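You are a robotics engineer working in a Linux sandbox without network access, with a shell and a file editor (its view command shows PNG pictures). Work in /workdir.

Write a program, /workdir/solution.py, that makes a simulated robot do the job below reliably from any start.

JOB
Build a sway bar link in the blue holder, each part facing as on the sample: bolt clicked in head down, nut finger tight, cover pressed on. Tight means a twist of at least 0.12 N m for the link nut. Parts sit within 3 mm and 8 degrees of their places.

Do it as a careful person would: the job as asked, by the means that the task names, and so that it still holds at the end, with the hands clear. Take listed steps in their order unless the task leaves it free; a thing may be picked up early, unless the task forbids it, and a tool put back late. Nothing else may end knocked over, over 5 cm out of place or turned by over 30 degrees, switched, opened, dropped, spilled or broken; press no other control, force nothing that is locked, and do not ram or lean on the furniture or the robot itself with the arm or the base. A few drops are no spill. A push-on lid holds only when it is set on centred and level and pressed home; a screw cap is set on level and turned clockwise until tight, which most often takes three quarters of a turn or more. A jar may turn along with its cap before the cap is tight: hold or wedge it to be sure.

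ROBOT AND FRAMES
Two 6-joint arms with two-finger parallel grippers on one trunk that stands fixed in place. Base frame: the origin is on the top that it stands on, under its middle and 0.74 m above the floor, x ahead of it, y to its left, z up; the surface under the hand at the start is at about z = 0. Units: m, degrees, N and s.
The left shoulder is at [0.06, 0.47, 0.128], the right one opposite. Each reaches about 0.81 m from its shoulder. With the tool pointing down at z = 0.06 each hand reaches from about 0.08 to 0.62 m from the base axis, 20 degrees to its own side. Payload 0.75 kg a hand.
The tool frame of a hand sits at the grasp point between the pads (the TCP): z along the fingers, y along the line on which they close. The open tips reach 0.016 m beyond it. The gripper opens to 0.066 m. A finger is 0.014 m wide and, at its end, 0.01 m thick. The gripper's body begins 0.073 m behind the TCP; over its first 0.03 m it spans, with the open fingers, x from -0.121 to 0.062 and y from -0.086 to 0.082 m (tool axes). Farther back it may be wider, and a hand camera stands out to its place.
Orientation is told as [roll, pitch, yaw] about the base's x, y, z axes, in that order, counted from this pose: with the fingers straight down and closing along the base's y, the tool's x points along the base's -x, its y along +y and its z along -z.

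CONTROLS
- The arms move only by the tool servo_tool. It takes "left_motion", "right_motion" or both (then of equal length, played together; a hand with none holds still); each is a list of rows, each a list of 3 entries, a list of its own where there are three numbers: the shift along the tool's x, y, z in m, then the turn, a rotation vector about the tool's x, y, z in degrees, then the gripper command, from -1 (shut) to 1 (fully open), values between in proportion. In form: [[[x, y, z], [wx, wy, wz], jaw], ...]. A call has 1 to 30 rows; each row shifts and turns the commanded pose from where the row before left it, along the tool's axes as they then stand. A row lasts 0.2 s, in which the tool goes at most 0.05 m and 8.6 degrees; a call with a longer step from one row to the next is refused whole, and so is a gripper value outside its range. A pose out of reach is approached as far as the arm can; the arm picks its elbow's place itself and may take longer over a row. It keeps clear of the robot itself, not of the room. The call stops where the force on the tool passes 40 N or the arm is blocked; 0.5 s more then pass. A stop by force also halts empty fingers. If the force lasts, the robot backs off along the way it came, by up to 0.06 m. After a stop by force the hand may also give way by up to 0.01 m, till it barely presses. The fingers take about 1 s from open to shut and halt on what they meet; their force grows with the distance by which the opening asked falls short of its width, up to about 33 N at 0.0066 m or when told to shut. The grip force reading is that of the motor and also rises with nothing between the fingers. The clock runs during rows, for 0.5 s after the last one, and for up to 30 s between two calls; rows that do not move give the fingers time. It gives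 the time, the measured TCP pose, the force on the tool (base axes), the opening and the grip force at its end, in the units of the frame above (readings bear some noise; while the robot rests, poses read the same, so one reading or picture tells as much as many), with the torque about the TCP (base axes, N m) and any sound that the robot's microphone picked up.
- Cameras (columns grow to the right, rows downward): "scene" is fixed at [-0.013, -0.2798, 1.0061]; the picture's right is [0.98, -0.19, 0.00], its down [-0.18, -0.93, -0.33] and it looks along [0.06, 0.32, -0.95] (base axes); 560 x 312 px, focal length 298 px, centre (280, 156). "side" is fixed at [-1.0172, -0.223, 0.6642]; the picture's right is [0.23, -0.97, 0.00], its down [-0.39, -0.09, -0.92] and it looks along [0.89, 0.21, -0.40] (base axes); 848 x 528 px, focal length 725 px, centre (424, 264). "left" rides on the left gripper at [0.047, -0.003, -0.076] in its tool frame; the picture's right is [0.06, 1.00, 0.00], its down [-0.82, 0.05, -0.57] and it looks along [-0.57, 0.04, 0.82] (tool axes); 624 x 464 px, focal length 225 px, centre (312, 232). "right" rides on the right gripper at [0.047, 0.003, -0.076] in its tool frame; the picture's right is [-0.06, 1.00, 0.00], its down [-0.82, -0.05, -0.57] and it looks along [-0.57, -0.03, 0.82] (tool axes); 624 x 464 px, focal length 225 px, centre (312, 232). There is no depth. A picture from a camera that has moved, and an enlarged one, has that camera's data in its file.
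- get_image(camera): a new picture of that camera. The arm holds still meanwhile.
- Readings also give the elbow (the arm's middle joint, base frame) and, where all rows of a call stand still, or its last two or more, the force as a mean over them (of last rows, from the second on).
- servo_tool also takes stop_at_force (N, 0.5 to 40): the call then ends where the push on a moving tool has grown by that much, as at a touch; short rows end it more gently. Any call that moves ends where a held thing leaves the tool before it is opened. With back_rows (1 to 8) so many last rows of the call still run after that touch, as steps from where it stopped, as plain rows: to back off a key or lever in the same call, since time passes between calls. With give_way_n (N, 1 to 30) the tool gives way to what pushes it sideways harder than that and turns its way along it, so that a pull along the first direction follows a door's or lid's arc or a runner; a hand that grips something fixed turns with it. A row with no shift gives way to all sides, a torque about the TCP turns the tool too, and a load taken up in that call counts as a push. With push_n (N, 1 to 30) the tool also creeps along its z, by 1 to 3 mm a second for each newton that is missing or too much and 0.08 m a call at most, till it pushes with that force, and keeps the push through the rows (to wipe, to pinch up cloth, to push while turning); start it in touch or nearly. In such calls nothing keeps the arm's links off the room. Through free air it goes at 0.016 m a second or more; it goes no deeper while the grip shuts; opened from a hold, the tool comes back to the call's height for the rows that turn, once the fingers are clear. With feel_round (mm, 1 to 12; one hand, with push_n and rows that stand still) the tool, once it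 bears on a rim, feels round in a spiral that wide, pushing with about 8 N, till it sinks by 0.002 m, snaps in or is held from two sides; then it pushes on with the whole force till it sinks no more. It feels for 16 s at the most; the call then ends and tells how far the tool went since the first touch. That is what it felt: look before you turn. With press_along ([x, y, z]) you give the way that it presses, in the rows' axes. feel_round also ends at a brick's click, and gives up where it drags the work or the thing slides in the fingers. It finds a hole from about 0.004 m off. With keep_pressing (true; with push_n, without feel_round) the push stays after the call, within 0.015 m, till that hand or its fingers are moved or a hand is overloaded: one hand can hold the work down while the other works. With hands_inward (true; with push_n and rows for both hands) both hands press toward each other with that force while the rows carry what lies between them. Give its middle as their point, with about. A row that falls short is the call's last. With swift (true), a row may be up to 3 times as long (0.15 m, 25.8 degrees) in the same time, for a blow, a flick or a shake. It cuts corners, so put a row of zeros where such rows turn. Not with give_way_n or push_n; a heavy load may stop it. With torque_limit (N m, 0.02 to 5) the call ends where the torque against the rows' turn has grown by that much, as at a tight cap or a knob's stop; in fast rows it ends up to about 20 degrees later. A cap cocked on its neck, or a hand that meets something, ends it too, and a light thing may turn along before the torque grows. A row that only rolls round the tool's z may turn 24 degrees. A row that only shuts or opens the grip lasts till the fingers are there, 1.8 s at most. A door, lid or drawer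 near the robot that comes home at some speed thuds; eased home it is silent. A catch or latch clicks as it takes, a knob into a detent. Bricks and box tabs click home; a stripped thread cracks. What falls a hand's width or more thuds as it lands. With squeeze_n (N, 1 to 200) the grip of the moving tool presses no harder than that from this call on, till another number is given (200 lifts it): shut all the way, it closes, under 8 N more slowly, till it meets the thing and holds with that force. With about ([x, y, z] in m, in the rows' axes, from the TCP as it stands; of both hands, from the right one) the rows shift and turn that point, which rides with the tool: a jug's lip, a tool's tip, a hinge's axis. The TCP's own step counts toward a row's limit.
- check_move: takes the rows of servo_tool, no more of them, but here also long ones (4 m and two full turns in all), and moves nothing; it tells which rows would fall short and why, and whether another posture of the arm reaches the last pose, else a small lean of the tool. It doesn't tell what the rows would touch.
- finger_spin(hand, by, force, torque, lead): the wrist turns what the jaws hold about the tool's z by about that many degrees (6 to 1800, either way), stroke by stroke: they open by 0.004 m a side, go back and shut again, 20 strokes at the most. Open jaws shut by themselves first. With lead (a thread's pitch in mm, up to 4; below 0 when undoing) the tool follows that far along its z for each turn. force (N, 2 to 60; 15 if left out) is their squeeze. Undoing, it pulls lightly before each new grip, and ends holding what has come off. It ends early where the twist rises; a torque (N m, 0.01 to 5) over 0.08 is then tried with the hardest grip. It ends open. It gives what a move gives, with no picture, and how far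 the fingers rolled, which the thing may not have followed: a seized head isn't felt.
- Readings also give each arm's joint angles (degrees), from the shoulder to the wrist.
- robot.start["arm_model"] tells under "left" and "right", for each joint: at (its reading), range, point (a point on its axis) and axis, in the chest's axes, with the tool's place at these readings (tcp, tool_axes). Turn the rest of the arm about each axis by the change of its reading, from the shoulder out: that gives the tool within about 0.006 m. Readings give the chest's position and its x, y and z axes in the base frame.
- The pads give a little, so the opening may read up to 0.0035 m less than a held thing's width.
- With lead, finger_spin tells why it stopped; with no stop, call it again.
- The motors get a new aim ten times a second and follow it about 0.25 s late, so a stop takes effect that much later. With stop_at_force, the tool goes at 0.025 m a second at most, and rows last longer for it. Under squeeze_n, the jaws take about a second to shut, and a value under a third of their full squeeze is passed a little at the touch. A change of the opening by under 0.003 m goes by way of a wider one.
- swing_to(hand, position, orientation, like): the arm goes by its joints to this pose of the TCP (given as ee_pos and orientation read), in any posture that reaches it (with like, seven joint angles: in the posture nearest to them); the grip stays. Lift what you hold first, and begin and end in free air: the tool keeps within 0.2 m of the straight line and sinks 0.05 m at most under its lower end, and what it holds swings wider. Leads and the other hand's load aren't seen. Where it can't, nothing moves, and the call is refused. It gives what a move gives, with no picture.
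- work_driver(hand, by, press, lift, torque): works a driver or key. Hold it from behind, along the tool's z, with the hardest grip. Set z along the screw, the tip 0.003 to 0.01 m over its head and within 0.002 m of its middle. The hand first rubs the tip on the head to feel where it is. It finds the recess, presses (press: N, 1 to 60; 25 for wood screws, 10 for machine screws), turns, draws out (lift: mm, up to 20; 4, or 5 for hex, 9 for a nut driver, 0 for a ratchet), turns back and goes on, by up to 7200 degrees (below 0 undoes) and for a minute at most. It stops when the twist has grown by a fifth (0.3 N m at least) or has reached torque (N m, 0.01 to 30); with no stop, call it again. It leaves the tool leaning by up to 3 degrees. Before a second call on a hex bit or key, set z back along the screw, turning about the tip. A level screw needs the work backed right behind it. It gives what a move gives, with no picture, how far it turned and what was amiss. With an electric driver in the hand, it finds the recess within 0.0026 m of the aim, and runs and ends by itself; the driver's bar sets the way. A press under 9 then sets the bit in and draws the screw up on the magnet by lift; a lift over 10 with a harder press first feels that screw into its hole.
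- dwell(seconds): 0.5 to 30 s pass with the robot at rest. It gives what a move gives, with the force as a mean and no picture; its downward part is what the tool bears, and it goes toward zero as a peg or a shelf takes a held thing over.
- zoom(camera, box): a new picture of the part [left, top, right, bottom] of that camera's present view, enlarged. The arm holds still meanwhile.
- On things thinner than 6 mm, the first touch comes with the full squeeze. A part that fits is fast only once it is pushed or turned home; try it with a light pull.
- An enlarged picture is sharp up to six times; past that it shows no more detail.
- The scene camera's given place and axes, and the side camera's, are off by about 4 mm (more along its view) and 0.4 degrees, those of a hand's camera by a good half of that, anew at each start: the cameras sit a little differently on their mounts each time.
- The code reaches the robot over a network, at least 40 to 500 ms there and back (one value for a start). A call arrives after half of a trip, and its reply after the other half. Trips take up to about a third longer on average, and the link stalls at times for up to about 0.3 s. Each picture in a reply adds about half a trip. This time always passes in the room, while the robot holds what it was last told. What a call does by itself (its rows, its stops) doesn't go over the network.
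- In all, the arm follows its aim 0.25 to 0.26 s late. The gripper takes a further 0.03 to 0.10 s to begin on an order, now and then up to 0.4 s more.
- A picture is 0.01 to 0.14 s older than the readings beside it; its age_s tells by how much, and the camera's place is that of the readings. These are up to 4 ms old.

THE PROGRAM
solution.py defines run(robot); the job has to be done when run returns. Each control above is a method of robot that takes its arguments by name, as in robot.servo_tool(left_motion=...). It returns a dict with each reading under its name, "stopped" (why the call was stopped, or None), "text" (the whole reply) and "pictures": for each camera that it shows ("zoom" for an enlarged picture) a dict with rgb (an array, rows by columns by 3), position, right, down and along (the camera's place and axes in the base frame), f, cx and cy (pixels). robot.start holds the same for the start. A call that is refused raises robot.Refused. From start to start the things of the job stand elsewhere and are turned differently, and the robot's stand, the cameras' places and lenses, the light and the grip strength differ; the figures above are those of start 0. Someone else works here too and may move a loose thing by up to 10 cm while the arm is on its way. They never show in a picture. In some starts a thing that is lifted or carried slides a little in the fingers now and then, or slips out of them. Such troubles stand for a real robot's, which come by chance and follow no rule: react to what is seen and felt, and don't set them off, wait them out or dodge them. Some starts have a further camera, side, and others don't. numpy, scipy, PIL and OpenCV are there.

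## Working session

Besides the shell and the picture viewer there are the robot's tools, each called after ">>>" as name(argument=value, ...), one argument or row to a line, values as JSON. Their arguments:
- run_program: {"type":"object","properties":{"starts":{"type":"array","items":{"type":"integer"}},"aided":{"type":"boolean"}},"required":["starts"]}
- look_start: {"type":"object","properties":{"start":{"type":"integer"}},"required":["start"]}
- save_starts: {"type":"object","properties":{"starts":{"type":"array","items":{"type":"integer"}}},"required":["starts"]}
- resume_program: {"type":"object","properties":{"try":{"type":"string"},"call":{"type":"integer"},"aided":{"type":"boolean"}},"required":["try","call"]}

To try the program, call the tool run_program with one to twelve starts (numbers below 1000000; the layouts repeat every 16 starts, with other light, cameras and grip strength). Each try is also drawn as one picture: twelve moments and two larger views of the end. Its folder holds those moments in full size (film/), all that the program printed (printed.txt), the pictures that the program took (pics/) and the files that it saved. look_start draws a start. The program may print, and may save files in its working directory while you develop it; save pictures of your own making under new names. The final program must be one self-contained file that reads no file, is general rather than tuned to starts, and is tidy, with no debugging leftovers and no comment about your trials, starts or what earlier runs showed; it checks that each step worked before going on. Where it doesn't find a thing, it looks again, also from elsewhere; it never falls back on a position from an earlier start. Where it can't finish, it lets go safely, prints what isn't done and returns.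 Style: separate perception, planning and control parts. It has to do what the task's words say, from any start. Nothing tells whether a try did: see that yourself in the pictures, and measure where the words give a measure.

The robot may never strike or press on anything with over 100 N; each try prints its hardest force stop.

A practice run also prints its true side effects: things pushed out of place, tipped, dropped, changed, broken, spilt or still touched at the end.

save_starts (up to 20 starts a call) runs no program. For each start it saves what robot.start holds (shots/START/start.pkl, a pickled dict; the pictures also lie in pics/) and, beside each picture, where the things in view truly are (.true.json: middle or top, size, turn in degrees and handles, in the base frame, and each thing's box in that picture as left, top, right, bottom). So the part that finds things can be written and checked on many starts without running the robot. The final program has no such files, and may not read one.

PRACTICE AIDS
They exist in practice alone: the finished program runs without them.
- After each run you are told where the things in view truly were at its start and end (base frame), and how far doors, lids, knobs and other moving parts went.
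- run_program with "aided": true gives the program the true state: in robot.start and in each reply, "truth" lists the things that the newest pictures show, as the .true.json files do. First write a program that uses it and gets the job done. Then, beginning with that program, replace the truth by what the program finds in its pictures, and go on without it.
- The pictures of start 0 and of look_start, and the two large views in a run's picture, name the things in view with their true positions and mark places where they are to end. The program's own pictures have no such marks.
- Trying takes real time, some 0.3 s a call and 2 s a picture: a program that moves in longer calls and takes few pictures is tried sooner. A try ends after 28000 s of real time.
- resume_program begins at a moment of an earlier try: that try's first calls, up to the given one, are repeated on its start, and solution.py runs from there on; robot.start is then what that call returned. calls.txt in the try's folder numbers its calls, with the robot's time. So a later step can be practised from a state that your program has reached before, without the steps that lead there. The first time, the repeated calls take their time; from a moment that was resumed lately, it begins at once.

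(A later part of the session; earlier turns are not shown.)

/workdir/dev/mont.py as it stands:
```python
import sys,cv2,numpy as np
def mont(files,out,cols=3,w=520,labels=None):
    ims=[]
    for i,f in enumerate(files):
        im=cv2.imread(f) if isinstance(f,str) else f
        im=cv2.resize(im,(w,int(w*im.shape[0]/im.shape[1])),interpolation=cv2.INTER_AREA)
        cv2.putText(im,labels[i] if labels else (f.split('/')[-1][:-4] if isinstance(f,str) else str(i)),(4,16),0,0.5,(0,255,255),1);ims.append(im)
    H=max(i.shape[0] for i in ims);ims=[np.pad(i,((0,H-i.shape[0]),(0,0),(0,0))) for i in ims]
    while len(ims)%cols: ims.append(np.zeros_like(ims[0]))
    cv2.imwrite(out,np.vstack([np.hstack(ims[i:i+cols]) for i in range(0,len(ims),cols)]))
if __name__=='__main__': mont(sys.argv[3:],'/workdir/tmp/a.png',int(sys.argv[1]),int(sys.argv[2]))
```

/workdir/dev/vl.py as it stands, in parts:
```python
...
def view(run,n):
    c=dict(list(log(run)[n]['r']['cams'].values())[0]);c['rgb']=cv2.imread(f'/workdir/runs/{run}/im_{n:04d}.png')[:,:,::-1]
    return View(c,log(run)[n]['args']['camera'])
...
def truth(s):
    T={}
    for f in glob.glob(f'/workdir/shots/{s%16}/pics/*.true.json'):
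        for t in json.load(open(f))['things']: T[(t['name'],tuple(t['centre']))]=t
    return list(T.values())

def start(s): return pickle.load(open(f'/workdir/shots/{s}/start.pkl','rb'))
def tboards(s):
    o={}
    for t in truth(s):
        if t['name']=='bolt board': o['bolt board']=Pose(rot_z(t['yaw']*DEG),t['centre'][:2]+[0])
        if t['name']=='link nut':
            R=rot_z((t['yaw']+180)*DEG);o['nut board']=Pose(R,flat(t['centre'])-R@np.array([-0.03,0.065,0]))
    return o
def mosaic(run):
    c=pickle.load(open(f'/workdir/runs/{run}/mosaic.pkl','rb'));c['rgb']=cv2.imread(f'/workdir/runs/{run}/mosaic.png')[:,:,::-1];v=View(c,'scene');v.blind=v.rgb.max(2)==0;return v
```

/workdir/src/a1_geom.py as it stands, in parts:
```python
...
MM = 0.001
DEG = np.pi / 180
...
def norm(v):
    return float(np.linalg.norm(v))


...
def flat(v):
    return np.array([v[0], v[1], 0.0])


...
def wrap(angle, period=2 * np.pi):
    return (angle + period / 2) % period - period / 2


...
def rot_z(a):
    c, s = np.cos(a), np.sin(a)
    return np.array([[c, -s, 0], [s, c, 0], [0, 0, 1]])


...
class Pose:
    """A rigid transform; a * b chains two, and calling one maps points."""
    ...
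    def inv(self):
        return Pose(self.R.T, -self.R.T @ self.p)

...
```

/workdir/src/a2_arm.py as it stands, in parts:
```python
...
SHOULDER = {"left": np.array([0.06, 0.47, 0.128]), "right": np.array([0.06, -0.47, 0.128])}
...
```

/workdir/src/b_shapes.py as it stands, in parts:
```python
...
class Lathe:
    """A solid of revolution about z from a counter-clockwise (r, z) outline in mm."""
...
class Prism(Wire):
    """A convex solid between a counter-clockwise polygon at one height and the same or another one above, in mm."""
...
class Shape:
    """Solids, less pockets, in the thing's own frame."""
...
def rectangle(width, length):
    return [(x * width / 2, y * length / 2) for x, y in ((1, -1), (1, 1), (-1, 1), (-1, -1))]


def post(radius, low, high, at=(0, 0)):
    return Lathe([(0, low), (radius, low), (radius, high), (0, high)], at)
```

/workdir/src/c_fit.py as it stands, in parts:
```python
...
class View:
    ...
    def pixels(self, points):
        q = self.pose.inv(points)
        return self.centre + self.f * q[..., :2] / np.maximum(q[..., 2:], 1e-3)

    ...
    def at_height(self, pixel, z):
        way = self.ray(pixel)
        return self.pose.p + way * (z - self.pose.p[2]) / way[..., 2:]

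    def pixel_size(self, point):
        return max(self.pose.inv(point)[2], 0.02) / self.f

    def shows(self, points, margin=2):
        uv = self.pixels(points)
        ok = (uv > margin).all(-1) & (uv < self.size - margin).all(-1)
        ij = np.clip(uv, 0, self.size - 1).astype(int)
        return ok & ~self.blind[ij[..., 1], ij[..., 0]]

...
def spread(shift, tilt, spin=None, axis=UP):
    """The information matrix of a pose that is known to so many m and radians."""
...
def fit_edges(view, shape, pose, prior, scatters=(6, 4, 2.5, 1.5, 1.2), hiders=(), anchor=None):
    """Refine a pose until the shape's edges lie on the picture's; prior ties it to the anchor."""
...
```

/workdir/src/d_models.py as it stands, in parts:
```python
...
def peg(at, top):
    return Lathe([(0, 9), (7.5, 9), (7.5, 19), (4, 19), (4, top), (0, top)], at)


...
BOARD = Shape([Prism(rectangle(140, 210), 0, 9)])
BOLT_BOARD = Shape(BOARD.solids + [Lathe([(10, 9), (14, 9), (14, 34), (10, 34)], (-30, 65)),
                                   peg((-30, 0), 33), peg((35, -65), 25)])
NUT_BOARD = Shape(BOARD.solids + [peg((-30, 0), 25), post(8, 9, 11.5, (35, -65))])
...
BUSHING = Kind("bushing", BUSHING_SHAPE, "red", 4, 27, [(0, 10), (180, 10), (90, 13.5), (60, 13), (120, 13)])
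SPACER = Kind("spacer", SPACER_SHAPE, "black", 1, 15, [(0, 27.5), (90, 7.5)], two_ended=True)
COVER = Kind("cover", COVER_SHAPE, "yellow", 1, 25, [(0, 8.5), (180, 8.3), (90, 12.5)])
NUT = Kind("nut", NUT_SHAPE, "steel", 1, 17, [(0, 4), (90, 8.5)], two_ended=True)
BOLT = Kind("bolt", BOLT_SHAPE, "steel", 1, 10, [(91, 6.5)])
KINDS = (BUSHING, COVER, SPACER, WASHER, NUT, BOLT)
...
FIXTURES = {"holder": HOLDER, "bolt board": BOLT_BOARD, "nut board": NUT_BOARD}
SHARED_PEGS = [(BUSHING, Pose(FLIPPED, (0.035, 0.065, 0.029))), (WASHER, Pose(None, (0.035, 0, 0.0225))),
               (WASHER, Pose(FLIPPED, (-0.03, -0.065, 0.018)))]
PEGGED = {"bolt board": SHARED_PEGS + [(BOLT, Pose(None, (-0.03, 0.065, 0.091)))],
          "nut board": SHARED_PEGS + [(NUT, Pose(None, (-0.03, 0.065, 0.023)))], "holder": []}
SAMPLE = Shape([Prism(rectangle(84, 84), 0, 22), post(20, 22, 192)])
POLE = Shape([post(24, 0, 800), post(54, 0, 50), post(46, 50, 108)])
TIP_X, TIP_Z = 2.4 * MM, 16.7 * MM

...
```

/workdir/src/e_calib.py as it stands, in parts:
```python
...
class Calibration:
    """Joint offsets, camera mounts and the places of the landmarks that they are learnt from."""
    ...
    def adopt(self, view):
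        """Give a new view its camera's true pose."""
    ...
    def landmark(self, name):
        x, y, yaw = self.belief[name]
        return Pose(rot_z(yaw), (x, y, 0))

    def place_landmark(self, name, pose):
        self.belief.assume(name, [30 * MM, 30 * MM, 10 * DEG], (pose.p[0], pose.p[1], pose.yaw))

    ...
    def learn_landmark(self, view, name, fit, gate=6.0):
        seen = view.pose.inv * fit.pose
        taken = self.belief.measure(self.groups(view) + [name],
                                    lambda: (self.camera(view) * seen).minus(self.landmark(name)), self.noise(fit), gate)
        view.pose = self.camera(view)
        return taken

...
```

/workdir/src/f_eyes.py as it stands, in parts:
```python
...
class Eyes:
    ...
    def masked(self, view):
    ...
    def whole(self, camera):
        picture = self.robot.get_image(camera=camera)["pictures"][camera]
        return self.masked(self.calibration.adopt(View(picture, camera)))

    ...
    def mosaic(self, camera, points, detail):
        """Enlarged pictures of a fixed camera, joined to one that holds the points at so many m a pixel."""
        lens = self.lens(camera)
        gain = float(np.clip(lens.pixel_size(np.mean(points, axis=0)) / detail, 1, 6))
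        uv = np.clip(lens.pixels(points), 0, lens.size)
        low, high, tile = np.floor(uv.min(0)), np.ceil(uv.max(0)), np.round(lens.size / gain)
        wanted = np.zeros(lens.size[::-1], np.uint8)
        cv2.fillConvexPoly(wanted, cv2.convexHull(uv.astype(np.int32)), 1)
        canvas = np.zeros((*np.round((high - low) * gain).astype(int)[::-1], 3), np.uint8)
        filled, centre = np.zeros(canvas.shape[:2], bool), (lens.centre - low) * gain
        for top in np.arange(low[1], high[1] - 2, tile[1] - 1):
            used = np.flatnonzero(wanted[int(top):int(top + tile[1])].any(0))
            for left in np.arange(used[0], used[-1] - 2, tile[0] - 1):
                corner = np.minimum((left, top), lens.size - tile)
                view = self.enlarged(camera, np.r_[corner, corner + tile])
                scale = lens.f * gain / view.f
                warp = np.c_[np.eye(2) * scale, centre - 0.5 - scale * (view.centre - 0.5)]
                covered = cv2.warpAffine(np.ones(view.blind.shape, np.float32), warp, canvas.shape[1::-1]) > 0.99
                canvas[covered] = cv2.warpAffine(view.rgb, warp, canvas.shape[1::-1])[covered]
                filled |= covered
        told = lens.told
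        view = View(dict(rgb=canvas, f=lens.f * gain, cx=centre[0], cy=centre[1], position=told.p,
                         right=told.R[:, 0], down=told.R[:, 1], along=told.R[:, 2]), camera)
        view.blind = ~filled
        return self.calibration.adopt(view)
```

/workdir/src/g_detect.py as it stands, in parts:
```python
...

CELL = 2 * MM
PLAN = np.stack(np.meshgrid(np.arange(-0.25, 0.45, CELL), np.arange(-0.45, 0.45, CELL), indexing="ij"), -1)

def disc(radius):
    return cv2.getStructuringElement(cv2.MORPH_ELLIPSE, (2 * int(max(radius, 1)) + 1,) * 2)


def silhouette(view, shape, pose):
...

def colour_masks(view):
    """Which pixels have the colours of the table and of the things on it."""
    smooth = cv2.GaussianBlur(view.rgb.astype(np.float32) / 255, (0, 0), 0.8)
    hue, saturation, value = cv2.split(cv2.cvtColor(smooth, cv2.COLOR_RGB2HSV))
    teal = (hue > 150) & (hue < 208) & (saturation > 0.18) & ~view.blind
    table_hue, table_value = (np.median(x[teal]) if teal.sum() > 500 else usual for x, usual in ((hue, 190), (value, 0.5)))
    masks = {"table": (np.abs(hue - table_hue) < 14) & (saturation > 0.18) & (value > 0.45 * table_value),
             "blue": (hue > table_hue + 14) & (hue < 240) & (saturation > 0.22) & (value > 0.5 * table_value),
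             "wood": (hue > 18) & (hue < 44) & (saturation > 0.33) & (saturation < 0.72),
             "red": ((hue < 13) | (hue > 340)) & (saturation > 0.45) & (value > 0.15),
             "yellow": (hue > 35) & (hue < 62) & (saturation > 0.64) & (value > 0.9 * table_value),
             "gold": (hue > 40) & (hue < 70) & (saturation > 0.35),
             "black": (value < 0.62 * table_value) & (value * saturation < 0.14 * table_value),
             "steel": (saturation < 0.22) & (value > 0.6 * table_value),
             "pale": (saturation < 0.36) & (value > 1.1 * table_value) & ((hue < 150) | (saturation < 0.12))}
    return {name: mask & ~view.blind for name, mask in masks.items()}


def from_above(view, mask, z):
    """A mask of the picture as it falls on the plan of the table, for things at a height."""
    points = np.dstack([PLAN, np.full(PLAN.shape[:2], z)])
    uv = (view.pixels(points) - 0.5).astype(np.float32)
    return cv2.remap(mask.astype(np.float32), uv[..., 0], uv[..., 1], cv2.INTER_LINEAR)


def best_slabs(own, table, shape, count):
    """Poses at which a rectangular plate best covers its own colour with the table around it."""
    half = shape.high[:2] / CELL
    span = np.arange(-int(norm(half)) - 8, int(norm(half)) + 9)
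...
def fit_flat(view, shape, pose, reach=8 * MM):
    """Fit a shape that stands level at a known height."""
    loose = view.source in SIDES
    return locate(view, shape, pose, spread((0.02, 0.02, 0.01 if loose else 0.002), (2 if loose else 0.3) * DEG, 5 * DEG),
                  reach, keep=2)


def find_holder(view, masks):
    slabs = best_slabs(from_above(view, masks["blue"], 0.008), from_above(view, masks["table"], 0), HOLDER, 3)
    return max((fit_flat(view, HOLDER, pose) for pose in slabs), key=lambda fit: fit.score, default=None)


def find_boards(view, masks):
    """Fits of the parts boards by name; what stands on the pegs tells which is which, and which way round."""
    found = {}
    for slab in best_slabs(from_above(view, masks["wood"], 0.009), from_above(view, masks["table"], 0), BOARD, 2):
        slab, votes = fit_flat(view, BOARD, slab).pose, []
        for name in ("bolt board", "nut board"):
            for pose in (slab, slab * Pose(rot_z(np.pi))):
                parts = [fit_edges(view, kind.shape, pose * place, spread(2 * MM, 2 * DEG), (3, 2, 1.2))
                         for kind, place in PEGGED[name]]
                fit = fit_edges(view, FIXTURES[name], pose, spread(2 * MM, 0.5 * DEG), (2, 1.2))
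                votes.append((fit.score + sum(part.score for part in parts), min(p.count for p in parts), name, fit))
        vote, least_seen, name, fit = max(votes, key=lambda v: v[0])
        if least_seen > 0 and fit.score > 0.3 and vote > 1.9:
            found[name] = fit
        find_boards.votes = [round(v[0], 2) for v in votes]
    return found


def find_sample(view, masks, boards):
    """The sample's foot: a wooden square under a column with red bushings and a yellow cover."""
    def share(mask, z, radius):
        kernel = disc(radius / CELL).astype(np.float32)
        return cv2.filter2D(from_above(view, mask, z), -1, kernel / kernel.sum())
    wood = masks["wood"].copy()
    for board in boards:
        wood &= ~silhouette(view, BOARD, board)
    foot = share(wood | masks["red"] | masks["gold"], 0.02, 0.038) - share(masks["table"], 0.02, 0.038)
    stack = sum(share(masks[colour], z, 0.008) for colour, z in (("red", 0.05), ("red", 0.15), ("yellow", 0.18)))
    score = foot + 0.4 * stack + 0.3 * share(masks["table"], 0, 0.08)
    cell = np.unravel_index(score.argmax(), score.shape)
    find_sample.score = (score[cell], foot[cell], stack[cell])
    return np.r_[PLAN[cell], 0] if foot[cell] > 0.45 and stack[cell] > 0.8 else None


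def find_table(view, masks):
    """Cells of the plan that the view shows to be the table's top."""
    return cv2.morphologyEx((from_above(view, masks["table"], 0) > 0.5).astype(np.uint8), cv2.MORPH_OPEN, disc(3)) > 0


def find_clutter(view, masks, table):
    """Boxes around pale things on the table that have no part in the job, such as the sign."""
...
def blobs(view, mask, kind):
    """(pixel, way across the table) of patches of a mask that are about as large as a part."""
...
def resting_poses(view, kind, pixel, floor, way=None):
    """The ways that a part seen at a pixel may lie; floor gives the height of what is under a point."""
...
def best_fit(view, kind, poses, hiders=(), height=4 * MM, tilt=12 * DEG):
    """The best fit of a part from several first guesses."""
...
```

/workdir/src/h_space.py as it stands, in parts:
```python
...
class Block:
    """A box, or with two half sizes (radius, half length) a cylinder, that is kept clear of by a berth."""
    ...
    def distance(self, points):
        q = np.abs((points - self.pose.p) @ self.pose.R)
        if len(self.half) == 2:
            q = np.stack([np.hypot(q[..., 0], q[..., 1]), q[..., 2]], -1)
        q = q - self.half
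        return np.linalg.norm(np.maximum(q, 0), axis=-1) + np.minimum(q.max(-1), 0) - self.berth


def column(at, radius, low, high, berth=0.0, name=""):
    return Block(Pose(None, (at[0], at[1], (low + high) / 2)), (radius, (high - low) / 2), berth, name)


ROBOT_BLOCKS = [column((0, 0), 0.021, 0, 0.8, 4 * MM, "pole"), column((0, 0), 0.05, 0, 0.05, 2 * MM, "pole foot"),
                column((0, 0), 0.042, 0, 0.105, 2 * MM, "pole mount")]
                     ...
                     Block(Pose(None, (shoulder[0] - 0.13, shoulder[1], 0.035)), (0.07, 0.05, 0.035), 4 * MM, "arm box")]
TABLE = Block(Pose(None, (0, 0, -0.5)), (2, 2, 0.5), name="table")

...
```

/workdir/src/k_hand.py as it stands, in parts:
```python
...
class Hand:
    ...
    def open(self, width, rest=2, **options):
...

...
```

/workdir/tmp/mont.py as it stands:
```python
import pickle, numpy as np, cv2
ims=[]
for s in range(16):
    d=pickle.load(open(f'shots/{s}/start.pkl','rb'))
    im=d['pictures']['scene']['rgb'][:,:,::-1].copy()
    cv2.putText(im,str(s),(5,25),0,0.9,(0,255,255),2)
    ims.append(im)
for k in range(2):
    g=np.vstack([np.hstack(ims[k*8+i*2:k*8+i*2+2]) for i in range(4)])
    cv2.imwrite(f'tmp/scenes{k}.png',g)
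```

```bash
cd /workdir/src; python3 - <<'E'
p='g_detect.py';s=open(p).read()
i=s.index('def colour_masks');j=s.index('def from_above')
s=s[:i]+'''def colour_masks(view):
    """Which pixels have the colours of the table and of the things on it, once the table's is made the usual one."""
    smooth = cv2.GaussianBlur(view.rgb.astype(np.float32), (0, 0), 0.7)
    red, green, blue = cv2.split(smooth)
    teal = (green > 1.15 * red + 3) & (blue > 1.1 * red + 3) & (blue < 1.33 * green) & ~view.blind
    table = np.median(smooth[teal], axis=0) if teal.sum() > 500 else 255 * TABLE_COLOUR
    hue, strength, value = cv2.split(cv2.cvtColor(smooth * (TABLE_COLOUR / table), cv2.COLOR_RGB2HSV))
    masks = {"table": (np.abs(hue - 193) < 11) & (strength > 0.3) & (value > 0.2),
             "blue": (hue > 205) & (hue < 238) & (strength > 0.26) & (value > 0.3),
             "wood": (hue > 26) & (hue < 46) & (strength > 0.27) & (strength < 0.6),
             "red": ((hue < 15) | (hue > 340)) & (strength > 0.45) & (value > 0.12),
             "yellow": (hue > 42) & (hue < 60) & (strength > 0.6) & (value > 0.45),
             "gold": (hue < 85) & ((hue > 45) & (strength > 0.33) | (hue > 35) & (strength > 0.56)),
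             "black": (value < 0.35) & ((strength < 0.33) | (value < 0.2)),
             "steel": (strength < 0.22) & (value > 0.3),
             "pale": (strength < 0.3) & (value > 0.6)}
    return {name: mask & ~view.blind for name, mask in masks.items()}


def colour_match(view, mask, shape, pose):
    """How well a mask fills a shape's outline and leaves the border around it empty, 1 at best."""
    inside = silhouette(view, shape, pose)
    border = (cv2.dilate(inside.astype(np.uint8), disc(4 * MM / view.pixel_size(pose.p))) > 0) & ~inside & ~view.blind
    inside &= ~view.blind
    return float(mask[inside].mean() - 0.7 * mask[border].mean()) if inside.any() and border.any() else 0.0


'''+s[j:]
s=s.replace('''CELL = 2 * MM
''','''TABLE_COLOUR = np.array([0.28, 0.47, 0.53], np.float32)
CELL = 2 * MM
''')
i=s.index('def find_boards');j=s.index('def find_sample')
s=s[:i]+'''def find_boards(view, masks):
    """Fits of the parts boards by name; what stands on the pegs tells which is which, and which way round."""
    def pegs_match(pose):
        return sum(colour_match(view, masks[kind.colour], kind.shape, pose * place) for kind, place in SHARED_PEGS)

    def own_score(name, pose):
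        shape, place = (BOLT_CUP, Pose()) if name == "bolt board" else (NUT.shape, PEGGED[name][-1][1])
        return fit_edges(view, shape, pose * place, spread(0.7 * MM, 0.5 * DEG), (1.5, 1.2)).score

    found = {}
    for slab in best_slabs(from_above(view, masks["wood"], 0.009), from_above(view, masks["table"], 0), BOARD, 2):
        slab = fit_flat(view, BOARD, slab).pose
        pose = max((slab, slab * Pose(rot_z(np.pi))), key=pegs_match)
        site = pose * PEGGED["nut board"][-1][1]
        if view.shows(site.p) and pegs_match(pose) > 0.6:
            nut = colour_match(view, masks["steel"], NUT.shape, site)
            name = "nut board" if own_score("nut board", pose) + nut > own_score("bolt board", pose) + 0.25 else "bolt board"
            find_boards.votes.append(np.array([pegs_match(pose), pegs_match(pose * Pose(rot_z(np.pi))), nut, own_score("nut board", pose), own_score("bolt board", pose)]))
            fit = fit_edges(view, FIXTURES[name], pose, spread(2 * MM, 0.5 * DEG), (2, 1.2))
            if fit.score > 0.3:
                found[name] = fit
    return found


find_boards.votes = []


'''+s[j:]
open(p,'w').write(s)
p='d_models.py';s=open(p).read()
s=s.replace('''BOLT_BOARD = Shape(BOARD.solids + [Lathe([(10, 9), (14, 9), (14, 34), (10, 34)], (-30, 65)),
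                                   peg((-30, 0), 33), peg((35, -65), 25)])''','''BOLT_CUP = Shape([Lathe([(10, 9), (14, 9), (14, 34), (10, 34)], (-30, 65))])
BOLT_BOARD = Shape(BOARD.solids + BOLT_CUP.solids + [peg((-30, 0), 33), peg((35, -65), 25)])''')
s=s.replace("TIP_X, TIP_Z =",'''ARM_FOOT = Shape([post(112, 0, 20), post(66, 20, 200), Prism(np.array(rectangle(140, 104)) - (135, 0), 0, 72)])
TIP_X, TIP_Z =''')
open(p,'w').write(s)
p='f_eyes.py';s=open(p).read()
s=s.replace('''        """Enlarged pictures of a fixed camera, joined to one that holds the points at so many m a pixel."""
        lens = self.lens(camera)
''','''        """Enlarged pictures, joined to one that holds the points at so many m a pixel."""
        lens = self.whole(camera)
''')
s=s.replace('''                canvas[covered] = cv2.warpAffine(view.rgb, warp, canvas.shape[1::-1])[covered]
''','''                (u0, v0), (u1, v1) = corner.astype(int), (corner + tile).astype(int)
                exposure = lens.rgb[v0:v1, u0:u1].mean((0, 1)) / np.maximum(view.rgb.mean((0, 1)), 1)
                even = np.clip(view.rgb * exposure, 0, 255).astype(np.uint8)
                canvas[covered] = cv2.warpAffine(even, warp, canvas.shape[1::-1])[covered]
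''')
s=s.replace('''        view.blind = ~filled
        return self.calibration.adopt(view)''','''        self.masked(self.calibration.adopt(view)).blind |= ~filled
        return view''')
open(p,'w').write(s)
E
cat > i_scene.py <<'E'


# ======================================================================
# Perception: what is known of the things on the table
# ======================================================================

BOLT_SEAT = 0.023
BOLT_TOP = BOLT_SEAT + 2 * BOLT.half


class Part:
    def __init__(self, kind, pose, doubt, peg=None):
        self.kind, self.pose, self.doubt, self.peg = kind, pose, doubt, peg
        self.examined = False

    def blocks(self):
        if self.kind is BOLT:
            return [Block(self.pose, (5 * MM, BOLT.half), self.doubt, "bolt"),
                    Block(self.pose * Pose(None, (0, 0, 3.2 * MM - BOLT.half)), (9.3 * MM, 3.2 * MM), self.doubt, "head")]
        return [Block(self.pose, (self.kind.radius, self.kind.half), self.doubt, self.kind.name)]


class Scene:
    """The fixtures, the parts that wait, the parts that are mounted, and whatever else is in the way."""

    def __init__(self, calibration):
        self.calibration = calibration
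        self.fixtures, self.emptied = set(), set()
        self.sample, self.clutter = None, []
        self.table = np.zeros(PLAN.shape[:2], bool)
        self.parts, self.stack = [], []

    def fixture(self, name):
        return self.calibration.landmark(name)

    def waiting(self, kind):
        return [part for part in self.parts if part.kind is kind]

    def lacks(self, kind):
        return len(self.waiting(kind)) + sum(part.kind is kind for part in self.stack) < kind.count

    def floor(self, point):
        """The height of the table or plate under a point."""
        for name in self.fixtures:
            if (np.abs(self.fixture(name).inv(point)[:2]) < FIXTURES[name].high[:2]).all():
                return 8 * MM if name == "holder" else 9 * MM
        return 0.0

    def on_table(self, point, margin=0.0):
        cell = np.round((point[:2] - PLAN[0, 0]) / CELL).astype(int)
        low, high = cell - int(margin / CELL), cell + int(margin / CELL) + 1
        return (low >= 0).all() and (high <= self.table.shape).all() and self.table[low[0]:high[0], low[1]:high[1]].all()

    def fixed_blocks(self):
        blocks = ROBOT_BLOCKS + OUTSKIRTS + [Block(pose, half, 2 * MM, "clutter") for pose, half in self.clutter]
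        if self.sample is not None:
            blocks += [column(self.sample, 0.058, 0, 0.022, 0, "sample"), column(self.sample, 0.018, 0, 0.19, 6 * MM, "sample")]
        for name in self.fixtures:
            pose, half = self.fixture(name), FIXTURES[name].high[:2]
            blocks.append(Block(pose, np.r_[half, self.floor(pose.p)], 0, name))
            blocks += [column(pose(np.array([x, y, 0]) * MM), r * MM, 0, top * MM, 0, "peg") for x, y, r, top in STUDS[name]]
        return blocks

    def blocks(self, but=()):
        return [TABLE] + self.fixed_blocks() + [b for part in self.parts + self.stack if part not in but for b in part.blocks()]

    def masks(self, view):
        """The view's colours, with the robot's own fixed parts blanked out."""
        view.blind |= silhouette(view, POLE, Pose())
        for shoulder in SHOULDER.values():
            view.blind |= silhouette(view, ARM_FOOT, Pose(None, flat(shoulder)))
        return colour_masks(view)

    def note_fixtures(self, view):
        masks = self.masks(view)
        fits = find_boards(view, masks) if not self.fixtures >= {"bolt board", "nut board"} else {}
        if "holder" not in self.fixtures:
            fits["holder"] = find_holder(view, masks)
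        for name, fit in fits.items():
            if fit and fit.score > 0.33 and name not in self.fixtures:
                self.calibration.place_landmark(name, fit.pose)
                if self.calibration.learn_landmark(view, name, fit):
                    self.fixtures.add(name)

    def note_surroundings(self, view):
        masks = self.masks(view)
        seen = cv2.findNonZero((self.table | find_table(view, masks)).astype(np.uint8))
        if seen is not None:
            self.table = cv2.fillConvexPoly(np.zeros(self.table.shape, np.uint8), cv2.convexHull(seen), 1) > 0
        sample = find_sample(view, masks, [self.fixture(name) for name in self.fixtures - {"holder"}])
        if sample is not None:
            self.sample = sample
        for pose, half in find_clutter(view, masks, self.table):
            known = [box for box in self.clutter if norm(box[0].p - pose.p) < 0.03]
            if self.floor(pose.p) == 0 and all(norm(half) > 0.9 * norm(box[1]) for box in known):
                self.clutter = [box for box in self.clutter if not any(box is k for k in known)] + [(pose, half)]

    def expect_pegged_parts(self):
        self.parts = [part for part in self.parts if part.peg is None]
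        for name in self.fixtures:
            self.parts += [Part(kind, self.fixture(name) * place, 1.5 * MM, (name, k))
                           for k, (kind, place) in enumerate(PEGGED[name]) if (name, k) not in self.emptied]

    def forget(self, part):
        self.parts.remove(part)
        self.emptied.add(part.peg)

    def note_parts(self, view, kinds=KINDS):
        """Bring the list of waiting parts up to date with a view."""
        masks = self.masks(view)
        background = masks["table"] | masks["wood"] | masks["blue"]
        taken = np.zeros_like(view.blind) if self.sample is None else silhouette(view, SAMPLE, Pose(None, self.sample))
        for part in self.stack:
            taken |= silhouette(view, part.kind.shape, part.pose)
        taken = cv2.dilate(taken.astype(np.uint8), disc(3)) > 0
        for kind in kinds:
            plain = kind in (BUSHING, COVER, SPACER)
            for part in self.waiting(kind) if plain else []:
                outline = silhouette(view, kind.shape, part.pose)
                if outline.any() and view.shows(part.pose.p, 8) and background[outline].mean() > 0.8:
                    self.forget(part)
            if plain or self.lacks(kind):
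                self.note_kind(view, masks[kind.colour] & ~taken, kind)

    def note_kind(self, view, mask, kind):
        solid, found = [block for block in self.fixed_blocks() if block.name not in FIXTURES], []
        for pixel, way in blobs(view, mask, kind):
            point = view.at_height(pixel, 0.02)
            misses = [(norm(view.pixels(part.pose.p) - pixel) * view.pixel_size(part.pose.p), part) for part in self.parts]
            if not self.on_table(point) or any(miss < (5 if part.kind is kind else 10) * MM for miss, part in misses):
                continue
            poses = resting_poses(view, kind, pixel, self.floor, way)
            if max(colour_match(view, mask, kind.shape, pose) for pose in poses[:2]) < 0.25:
                continue
            fit = best_fit(view, kind, poses, height=2 * MM)
            match = colour_match(view, mask, kind.shape, fit.pose)
            self.seen.append((kind.name, fit.pose.p, round(fit.score, 2), round(match, 2)))
            if fit.score > 0.33 and match > 0.4 and min(block.distance(fit.pose.p) for block in solid) > 0:
                found.append((fit.score + match, fit.pose))
        for _, pose in sorted(found, key=lambda x: -x[0])[:kind.count]:
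            twin = [part for part in self.waiting(kind) if norm(part.pose.p - pose.p) < 0.8 * kind.width]
            if not any(norm(part.pose.p - pose.p) < 4 * MM for part in twin):
                for part in twin:
                    self.forget(part)
                self.parts.append(Part(kind, pose, 3 * MM))

    seen = []
E
python3 - <<'E'
p='/workdir/src/h_space.py';s=open(p).read()
s=s.replace('TABLE = Block(','''OUTSKIRTS = [Block(Pose(None, (x, y, 0.13)), (0.1, 0.25, 0.14), name="outskirts")
             for x, y in ((0.56, -0.2), (0.56, 0.2), (0.51, -0.67), (-0.36, -0.2), (-0.36, 0.2))]
TABLE = Block(''')
open(p,'w').write(s)
p='/workdir/src/d_models.py';s=open(p).read()
s=s.replace('SAMPLE = Shape(','''STUDS = {"holder": [(0, 0, 12, 29), (0, 42, 7, 14), (0, -42, 7, 14)],
         "bolt board": [(-30, 65, 14, 34), (35, 65, 6, 33), (35, 0, 6, 26), (-30, -65, 6, 26), (-30, 0, 7, 33), (35, -65, 7, 25)],
         "nut board": [(-30, 65, 6, 26), (35, 65, 6, 33), (35, 0, 6, 26), (-30, -65, 6, 26), (-30, 0, 7, 25), (35, -65, 8, 12)]}
SAMPLE = Shape(''')
open(p,'w').write(s)
E
cd ../dev; cat > g11.py <<'E'
from vl import *
fs=sorted(glob.glob('../runs/0*/mosaic.png'));ims=[]
if len(sys.argv)>1: fs=[f for f in fs if any(a in f for a in sys.argv[1:])]
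for f in fs:
    run=f.split('/')[2];s=int(run.split('start')[1]);v=mosaic(run);t0=time.time()
    cal=Calibration(start(0));sc=Scene(cal);find_boards.votes=[];sc.seen=[]
    sc.note_fixtures(v);sc.note_surroundings(v);sc.expect_pegged_parts();sc.note_parts(v);tb=tboards(s)
    print(s,[(k[0],k in tb and (round(norm(sc.fixture(k).p-tb[k].p)*1000),round(wrap(sc.fixture(k).yaw-tb[k].yaw)/DEG))) for k in sc.fixtures],*find_boards.votes,'sample',sc.sample,len(sc.clutter),'%.1fs'%(time.time()-t0))
    def ok(n,p): return any(n in t['name'] and norm(t['centre']-p)<0.02 for t in truth(s))
    print('   ',' '.join('%s%s %.2f/%.2f'%('' if ok(n,p) else 'X',n[:2],a,b) for n,p,a,b in sc.seen),'|',[(k.name[:2],len(sc.waiting(k))) for k in KINDS if len(sc.waiting(k))!=k.count],[p.kind.name for p in sc.parts if not ok(p.kind.name,p.pose.p)])
E
OPENBLAS_NUM_THREADS=1 python3 g11.py
```

```text
19 [('h', False), ('n', (4, 0)), ('b', (6, 1))] [2.36 0.02 0.58 0.69 0.23] [1.88 0.05 0.02 0.36 0.5 ] sample [-0.09  0.09  0.  ] 1 5.3s
    bu 0.53/0.85 bu 0.61/0.91 co 0.46/0.93 Xsp 0.68/0.43 Xsp 0.40/0.39 Xsp 0.39/0.36 Xsp 0.50/0.51 Xsp 0.22/0.59 Xsp 0.32/0.07 | [] ['spacer']
20 [('h', False), ('n', (10, 0)), ('b', (10, 0))] [2.39 0.   0.69 0.82 0.25] [2.35 0.01 0.11 0.27 0.52] sample [-0.08  0.08  0.  ] 1 5.1s
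    bu 0.66/0.85 co 0.52/0.79 Xsp 0.24/0.33 Xsp 0.20/0.17 Xsp 0.15/0.45 sp 0.76/0.73 | [('bu', 3)] []
21 [('h', False), ('n', (8, 0)), ('b', (3, 0))] [ 2.41 -0.08  0.12  0.45  0.55] [2.54 0.01 0.57 0.66 0.23] sample [ 0.33 -0.14  0.  ] 1 8.5s
    bu 0.56/0.92 bu 0.59/0.93 co 0.52/0.88 Xsp 0.15/0.42 sp 0.63/0.90 Xsp 0.40/0.22 | [] []
25 [('h', False), ('n', (4, 0)), ('b', (1, 0))] [2.44 0.02 0.67 0.74 0.23] [2.4  0.02 0.   0.42 0.56] sample [ 0.33 -0.14  0.  ] 1 8.1s
    bu 0.75/0.87 bu 0.58/0.88 co 0.52/0.92 Xsp 0.33/0.53 Xsp 0.26/0.58 Xsp 0.31/0.37 sp 0.53/0.58 | [] []
27 [('h', False), ('n', (21, -1)), ('b', False)] [2.45 0.   0.64 0.73 0.22] [1.7  0.01 0.   0.33 0.6 ] sample [ 0.34 -0.13  0.  ] 1 6.0s
    Xbu 0.62/0.94 Xbu 0.58/0.94 Xbu 0.69/0.92 Xco 0.48/0.88 Xsp 0.33/0.30 Xsp 0.48/0.35 Xsp 0.50/0.32 Xsp 0.32/0.59 Xsp 0.71/0.69 | [] ['bushing', 'washer', 'washer', 'nut', 'bushing', 'bushing', 'bushing', 'cover', 'spacer']
```

```bash
cd /workdir; ls; wc -l src/*.py dev/*.py; cat dev/mk.sh; cat dev/xlib.py; cat dev/vl.py
```

```text
dev
pics
runs
shots
solution.py
src
start0
tmp
   104 src/a1_geom.py
    47 src/a2_arm.py
   131 src/b_shapes.py
   190 src/c_fit.py
    78 src/d_models.py
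   141 src/e_calib.py
    78 src/f_eyes.py
   198 src/g_detect.py
   164 src/h_space.py
   147 src/i_scene.py
   114 src/k_hand.py
    16 dev/an1.py
    71 dev/ba.py
    21 dev/g1.py
    33 dev/g10.py
    10 dev/g11.py
    11 dev/g12.py
    16 dev/g2.py
    10 dev/g3.py
    17 dev/g4.py
    17 dev/g5.py
    33 dev/g6.py
    24 dev/g7.py
    21 dev/g8.py
    59 dev/g9.py
    32 dev/kin.py
    11 dev/mont.py
    72 dev/vl.py
    15 dev/x1.py
    48 dev/x2.py
    11 dev/x3.py
    28 dev/xlib.py
  1968 total
#!/bin/bash
cd /workdir/dev; (echo "import os;os.environ['OPENBLAS_NUM_THREADS']='1'"; cat ../src/*.py xlib.py $@) > ../solution.py; python3 -m pyflakes ../solution.py 2>/dev/null | grep -v 'imported but' ; python3 -c "import ast;ast.parse(open('../solution.py').read())"


import time,pickle,os,sys,traceback
np.set_printoptions(precision=2,suppress=True,linewidth=200)
class Log:
    def __init__(s,robot): s.r=robot;s.L=[];s.start=robot.start;s.Refused=robot.Refused;s.n=0;s.tag=None;s.truth=robot.start.get('truth')
    def __getattr__(s,n):
        def f(**k):
            t=time.time();s.n+=1
            try: r=getattr(s.r,n)(**k)
            except s.Refused as e: note('REFUSED',n,e);raise
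            e={kk:v for kk,v in r.items() if kk!='pictures'}
            e['cams']={c:{kk:v for kk,v in p.items() if kk!='rgb'} for c,p in r.get('pictures',{}).items()}
            for c,p in r.get('pictures',{}).items(): cv2.imwrite('im_%04d.png'%s.n,p['rgb'][:,:,::-1])
            if r.get('truth'): s.truth=r['truth']
            s.L.append(dict(n=s.n,fn=n,args=k,r=e,wall=time.time()-t,t0=t,tag=s.tag))
            return r
        return f
    def save(s): pickle.dump(s.L,open('log.pkl','wb'))
LOG=None
def note(*a):
    with open('notes.txt','a') as f: print('[%d]'%(LOG.n if LOG else 0),*a,file=f)
def run(robot):
    global LOG
    LOG=L=Log(robot)
    try: main(L)
    except Exception: note(traceback.format_exc());print(traceback.format_exc()[-700:])
    finally: L.save()
import pickle,glob,sys,json,time
import os
for _f in sorted(os.listdir('/workdir/src')):
    if _f.endswith('.py'): exec(compile(open('/workdir/src/'+_f).read(),_f,'exec'))
from mont import mont
np.set_printoptions(precision=2,suppress=True,linewidth=200)
_L={}
def log(run):
    if run not in _L: _L[run]={e['n']:e for e in pickle.load(open(f'/workdir/runs/{run}/log.pkl','rb'))}
    return _L[run]
def view(run,n):
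    c=dict(list(log(run)[n]['r']['cams'].values())[0]);c['rgb']=cv2.imread(f'/workdir/runs/{run}/im_{n:04d}.png')[:,:,::-1]
    return View(c,log(run)[n]['args']['camera'])
def draw(v,items,k=2,crop=True,hiders=()):
    im=cv2.resize(v.rgb[:,:,::-1],None,fx=k,fy=k,interpolation=cv2.INTER_CUBIC);U=[]
    for sh,po in items:
        P,uv,n=visible_edges(v,sh,po,hiders);U.append(uv)
        for u in uv: cv2.circle(im,tuple(int(round((x*k-0.5)*16)) for x in u),14,(0,255,0),-1,cv2.LINE_AA,4)
    if crop and len(np.vstack(U)):
        U=np.vstack(U)*k;c=(U.min(0)+U.max(0))/2;r=max((U.max(0)-U.min(0)).max()*0.58,30)
        im=cv2.getRectSubPix(im,(int(2*r),int(2*r)),tuple(map(float,c)))
    return im
def shapefit(make,x0,obs,free,prior=None,sc=(5,3,2,1.5,1.2,1.2)):
    """obs: list of [view,pose]; make(dict)->Shape"""
    x=dict(x0)
    for s in sc:
        sh=make(x);Js=[];n=len(free);rows=[]
        for i,o in enumerate(obs):
            v,po=o[:2];P,uv,nr=visible_edges(v,sh,po,spacing=3);f,w=find_edges(v,uv,nr,s)
            J=np.zeros((len(P),n+6*len(obs)));J[:,n+6*i:n+6*i+6]=edge_jacobian(v,P,nr,po.p)
            for j,k in enumerate(free):
                y=dict(x);y[k]+=0.02;P2,uv2,n2=visible_edges(v,make(y),po,spacing=3)
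                from scipy.spatial import cKDTree
                d,ix=cKDTree(np.c_[P2,n2*0.002]).query(np.c_[P,nr*0.002])
                dd=((uv2[ix]-uv)*(nr+n2[ix])/2).sum(1)/0.02;dd[d>0.0006]=0;dd[np.abs(dd)>2*v.f/v.pose.inv(po.p)[2]*MM]=0;J[:,j]=dd
            rows.append((J,f,w))
        J,f,w=(np.concatenate(z) for z in zip(*rows));st=np.zeros(J.shape[1])
        pr=np.diag(np.r_[np.ones(n)*3,np.tile([1e3,1e3,1e3,100,100,100],len(obs))])
        for _ in range(8):
            W=w/(1+((f-J@st)/(0.6*s))**2)**2;H=J.T@(J*W[:,None])+pr;st=np.linalg.solve(H,J.T@(W*f))
        for j,k in enumerate(free): x[k]+=st[j]
        for i,o in enumerate(obs): o[1]=o[1].nudged(st[n+6*i:n+6*i+6])
    sd=np.sqrt(np.diag(np.linalg.inv(H)))[:n]
    print({k:(round(float(x[k]),2),round(float(s),2)) for k,s in zip(free,sd)},'score',np.mean(w*np.exp(-0.5*(f-J@st)**2)))
    return x
def heat(v,po,rmax,z0,z1,st=0.1,rmin=3):
    a=np.linspace(0,2*np.pi,90,endpoint=False);rs=np.arange(rmin,rmax,st);zs=np.arange(z0,z1,st)
    b=cv2.GaussianBlur(v.tone,(0,0),0.8);gx,gy=(cv2.Sobel(b,cv2.CV_32F,*d)/8 for d in ((1,0),(0,1)));g=np.sqrt((gx**2+gy**2).sum(2));g=(g/(g+0.3)).astype(np.float32)
    H=[]
    for z in zs:
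        P=np.stack([rs[:,None]*np.cos(a),rs[:,None]*np.sin(a),np.full((len(rs),len(a)),z)],-1)*MM
        uv=(v.pixels(po(P))-0.5).astype(np.float32);H.append(cv2.remap(g,uv[...,0],uv[...,1],cv2.INTER_LINEAR).mean(1))
    H=np.array(H);pk=np.argwhere(H==cv2.dilate(H,np.ones((9,7))));pk=pk[np.argsort(-H[pk[:,0],pk[:,1]])][:10]
    return H,[(round(float(rs[j]),2),round(float(zs[i]),2),round(float(H[i,j]),2)) for i,j in pk]
def pv(run,n):
    c=json.load(open(f'/workdir/runs/{run}/pics/{n}.json'));c['rgb']=cv2.imread(f'/workdir/runs/{run}/pics/{n}.png')[:,:,::-1];return View(c)
def truth(s):
    T={}
    for f in glob.glob(f'/workdir/shots/{s%16}/pics/*.true.json'):
        for t in json.load(open(f))['things']: T[(t['name'],tuple(t['centre']))]=t
    return list(T.values())

def start(s): return pickle.load(open(f'/workdir/shots/{s}/start.pkl','rb'))
def tboards(s):
    o={}
    for t in truth(s):
        if t['name']=='bolt board': o['bolt board']=Pose(rot_z(t['yaw']*DEG),t['centre'][:2]+[0])
        if t['name']=='link nut':
            R=rot_z((t['yaw']+180)*DEG);o['nut board']=Pose(R,flat(t['centre'])-R@np.array([-0.03,0.065,0]))
    return o
def mosaic(run):
    c=pickle.load(open(f'/workdir/runs/{run}/mosaic.pkl','rb'));c['rgb']=cv2.imread(f'/workdir/runs/{run}/mosaic.png')[:,:,::-1];v=View(c,'scene');v.blind=v.rgb.max(2)==0;return v
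```

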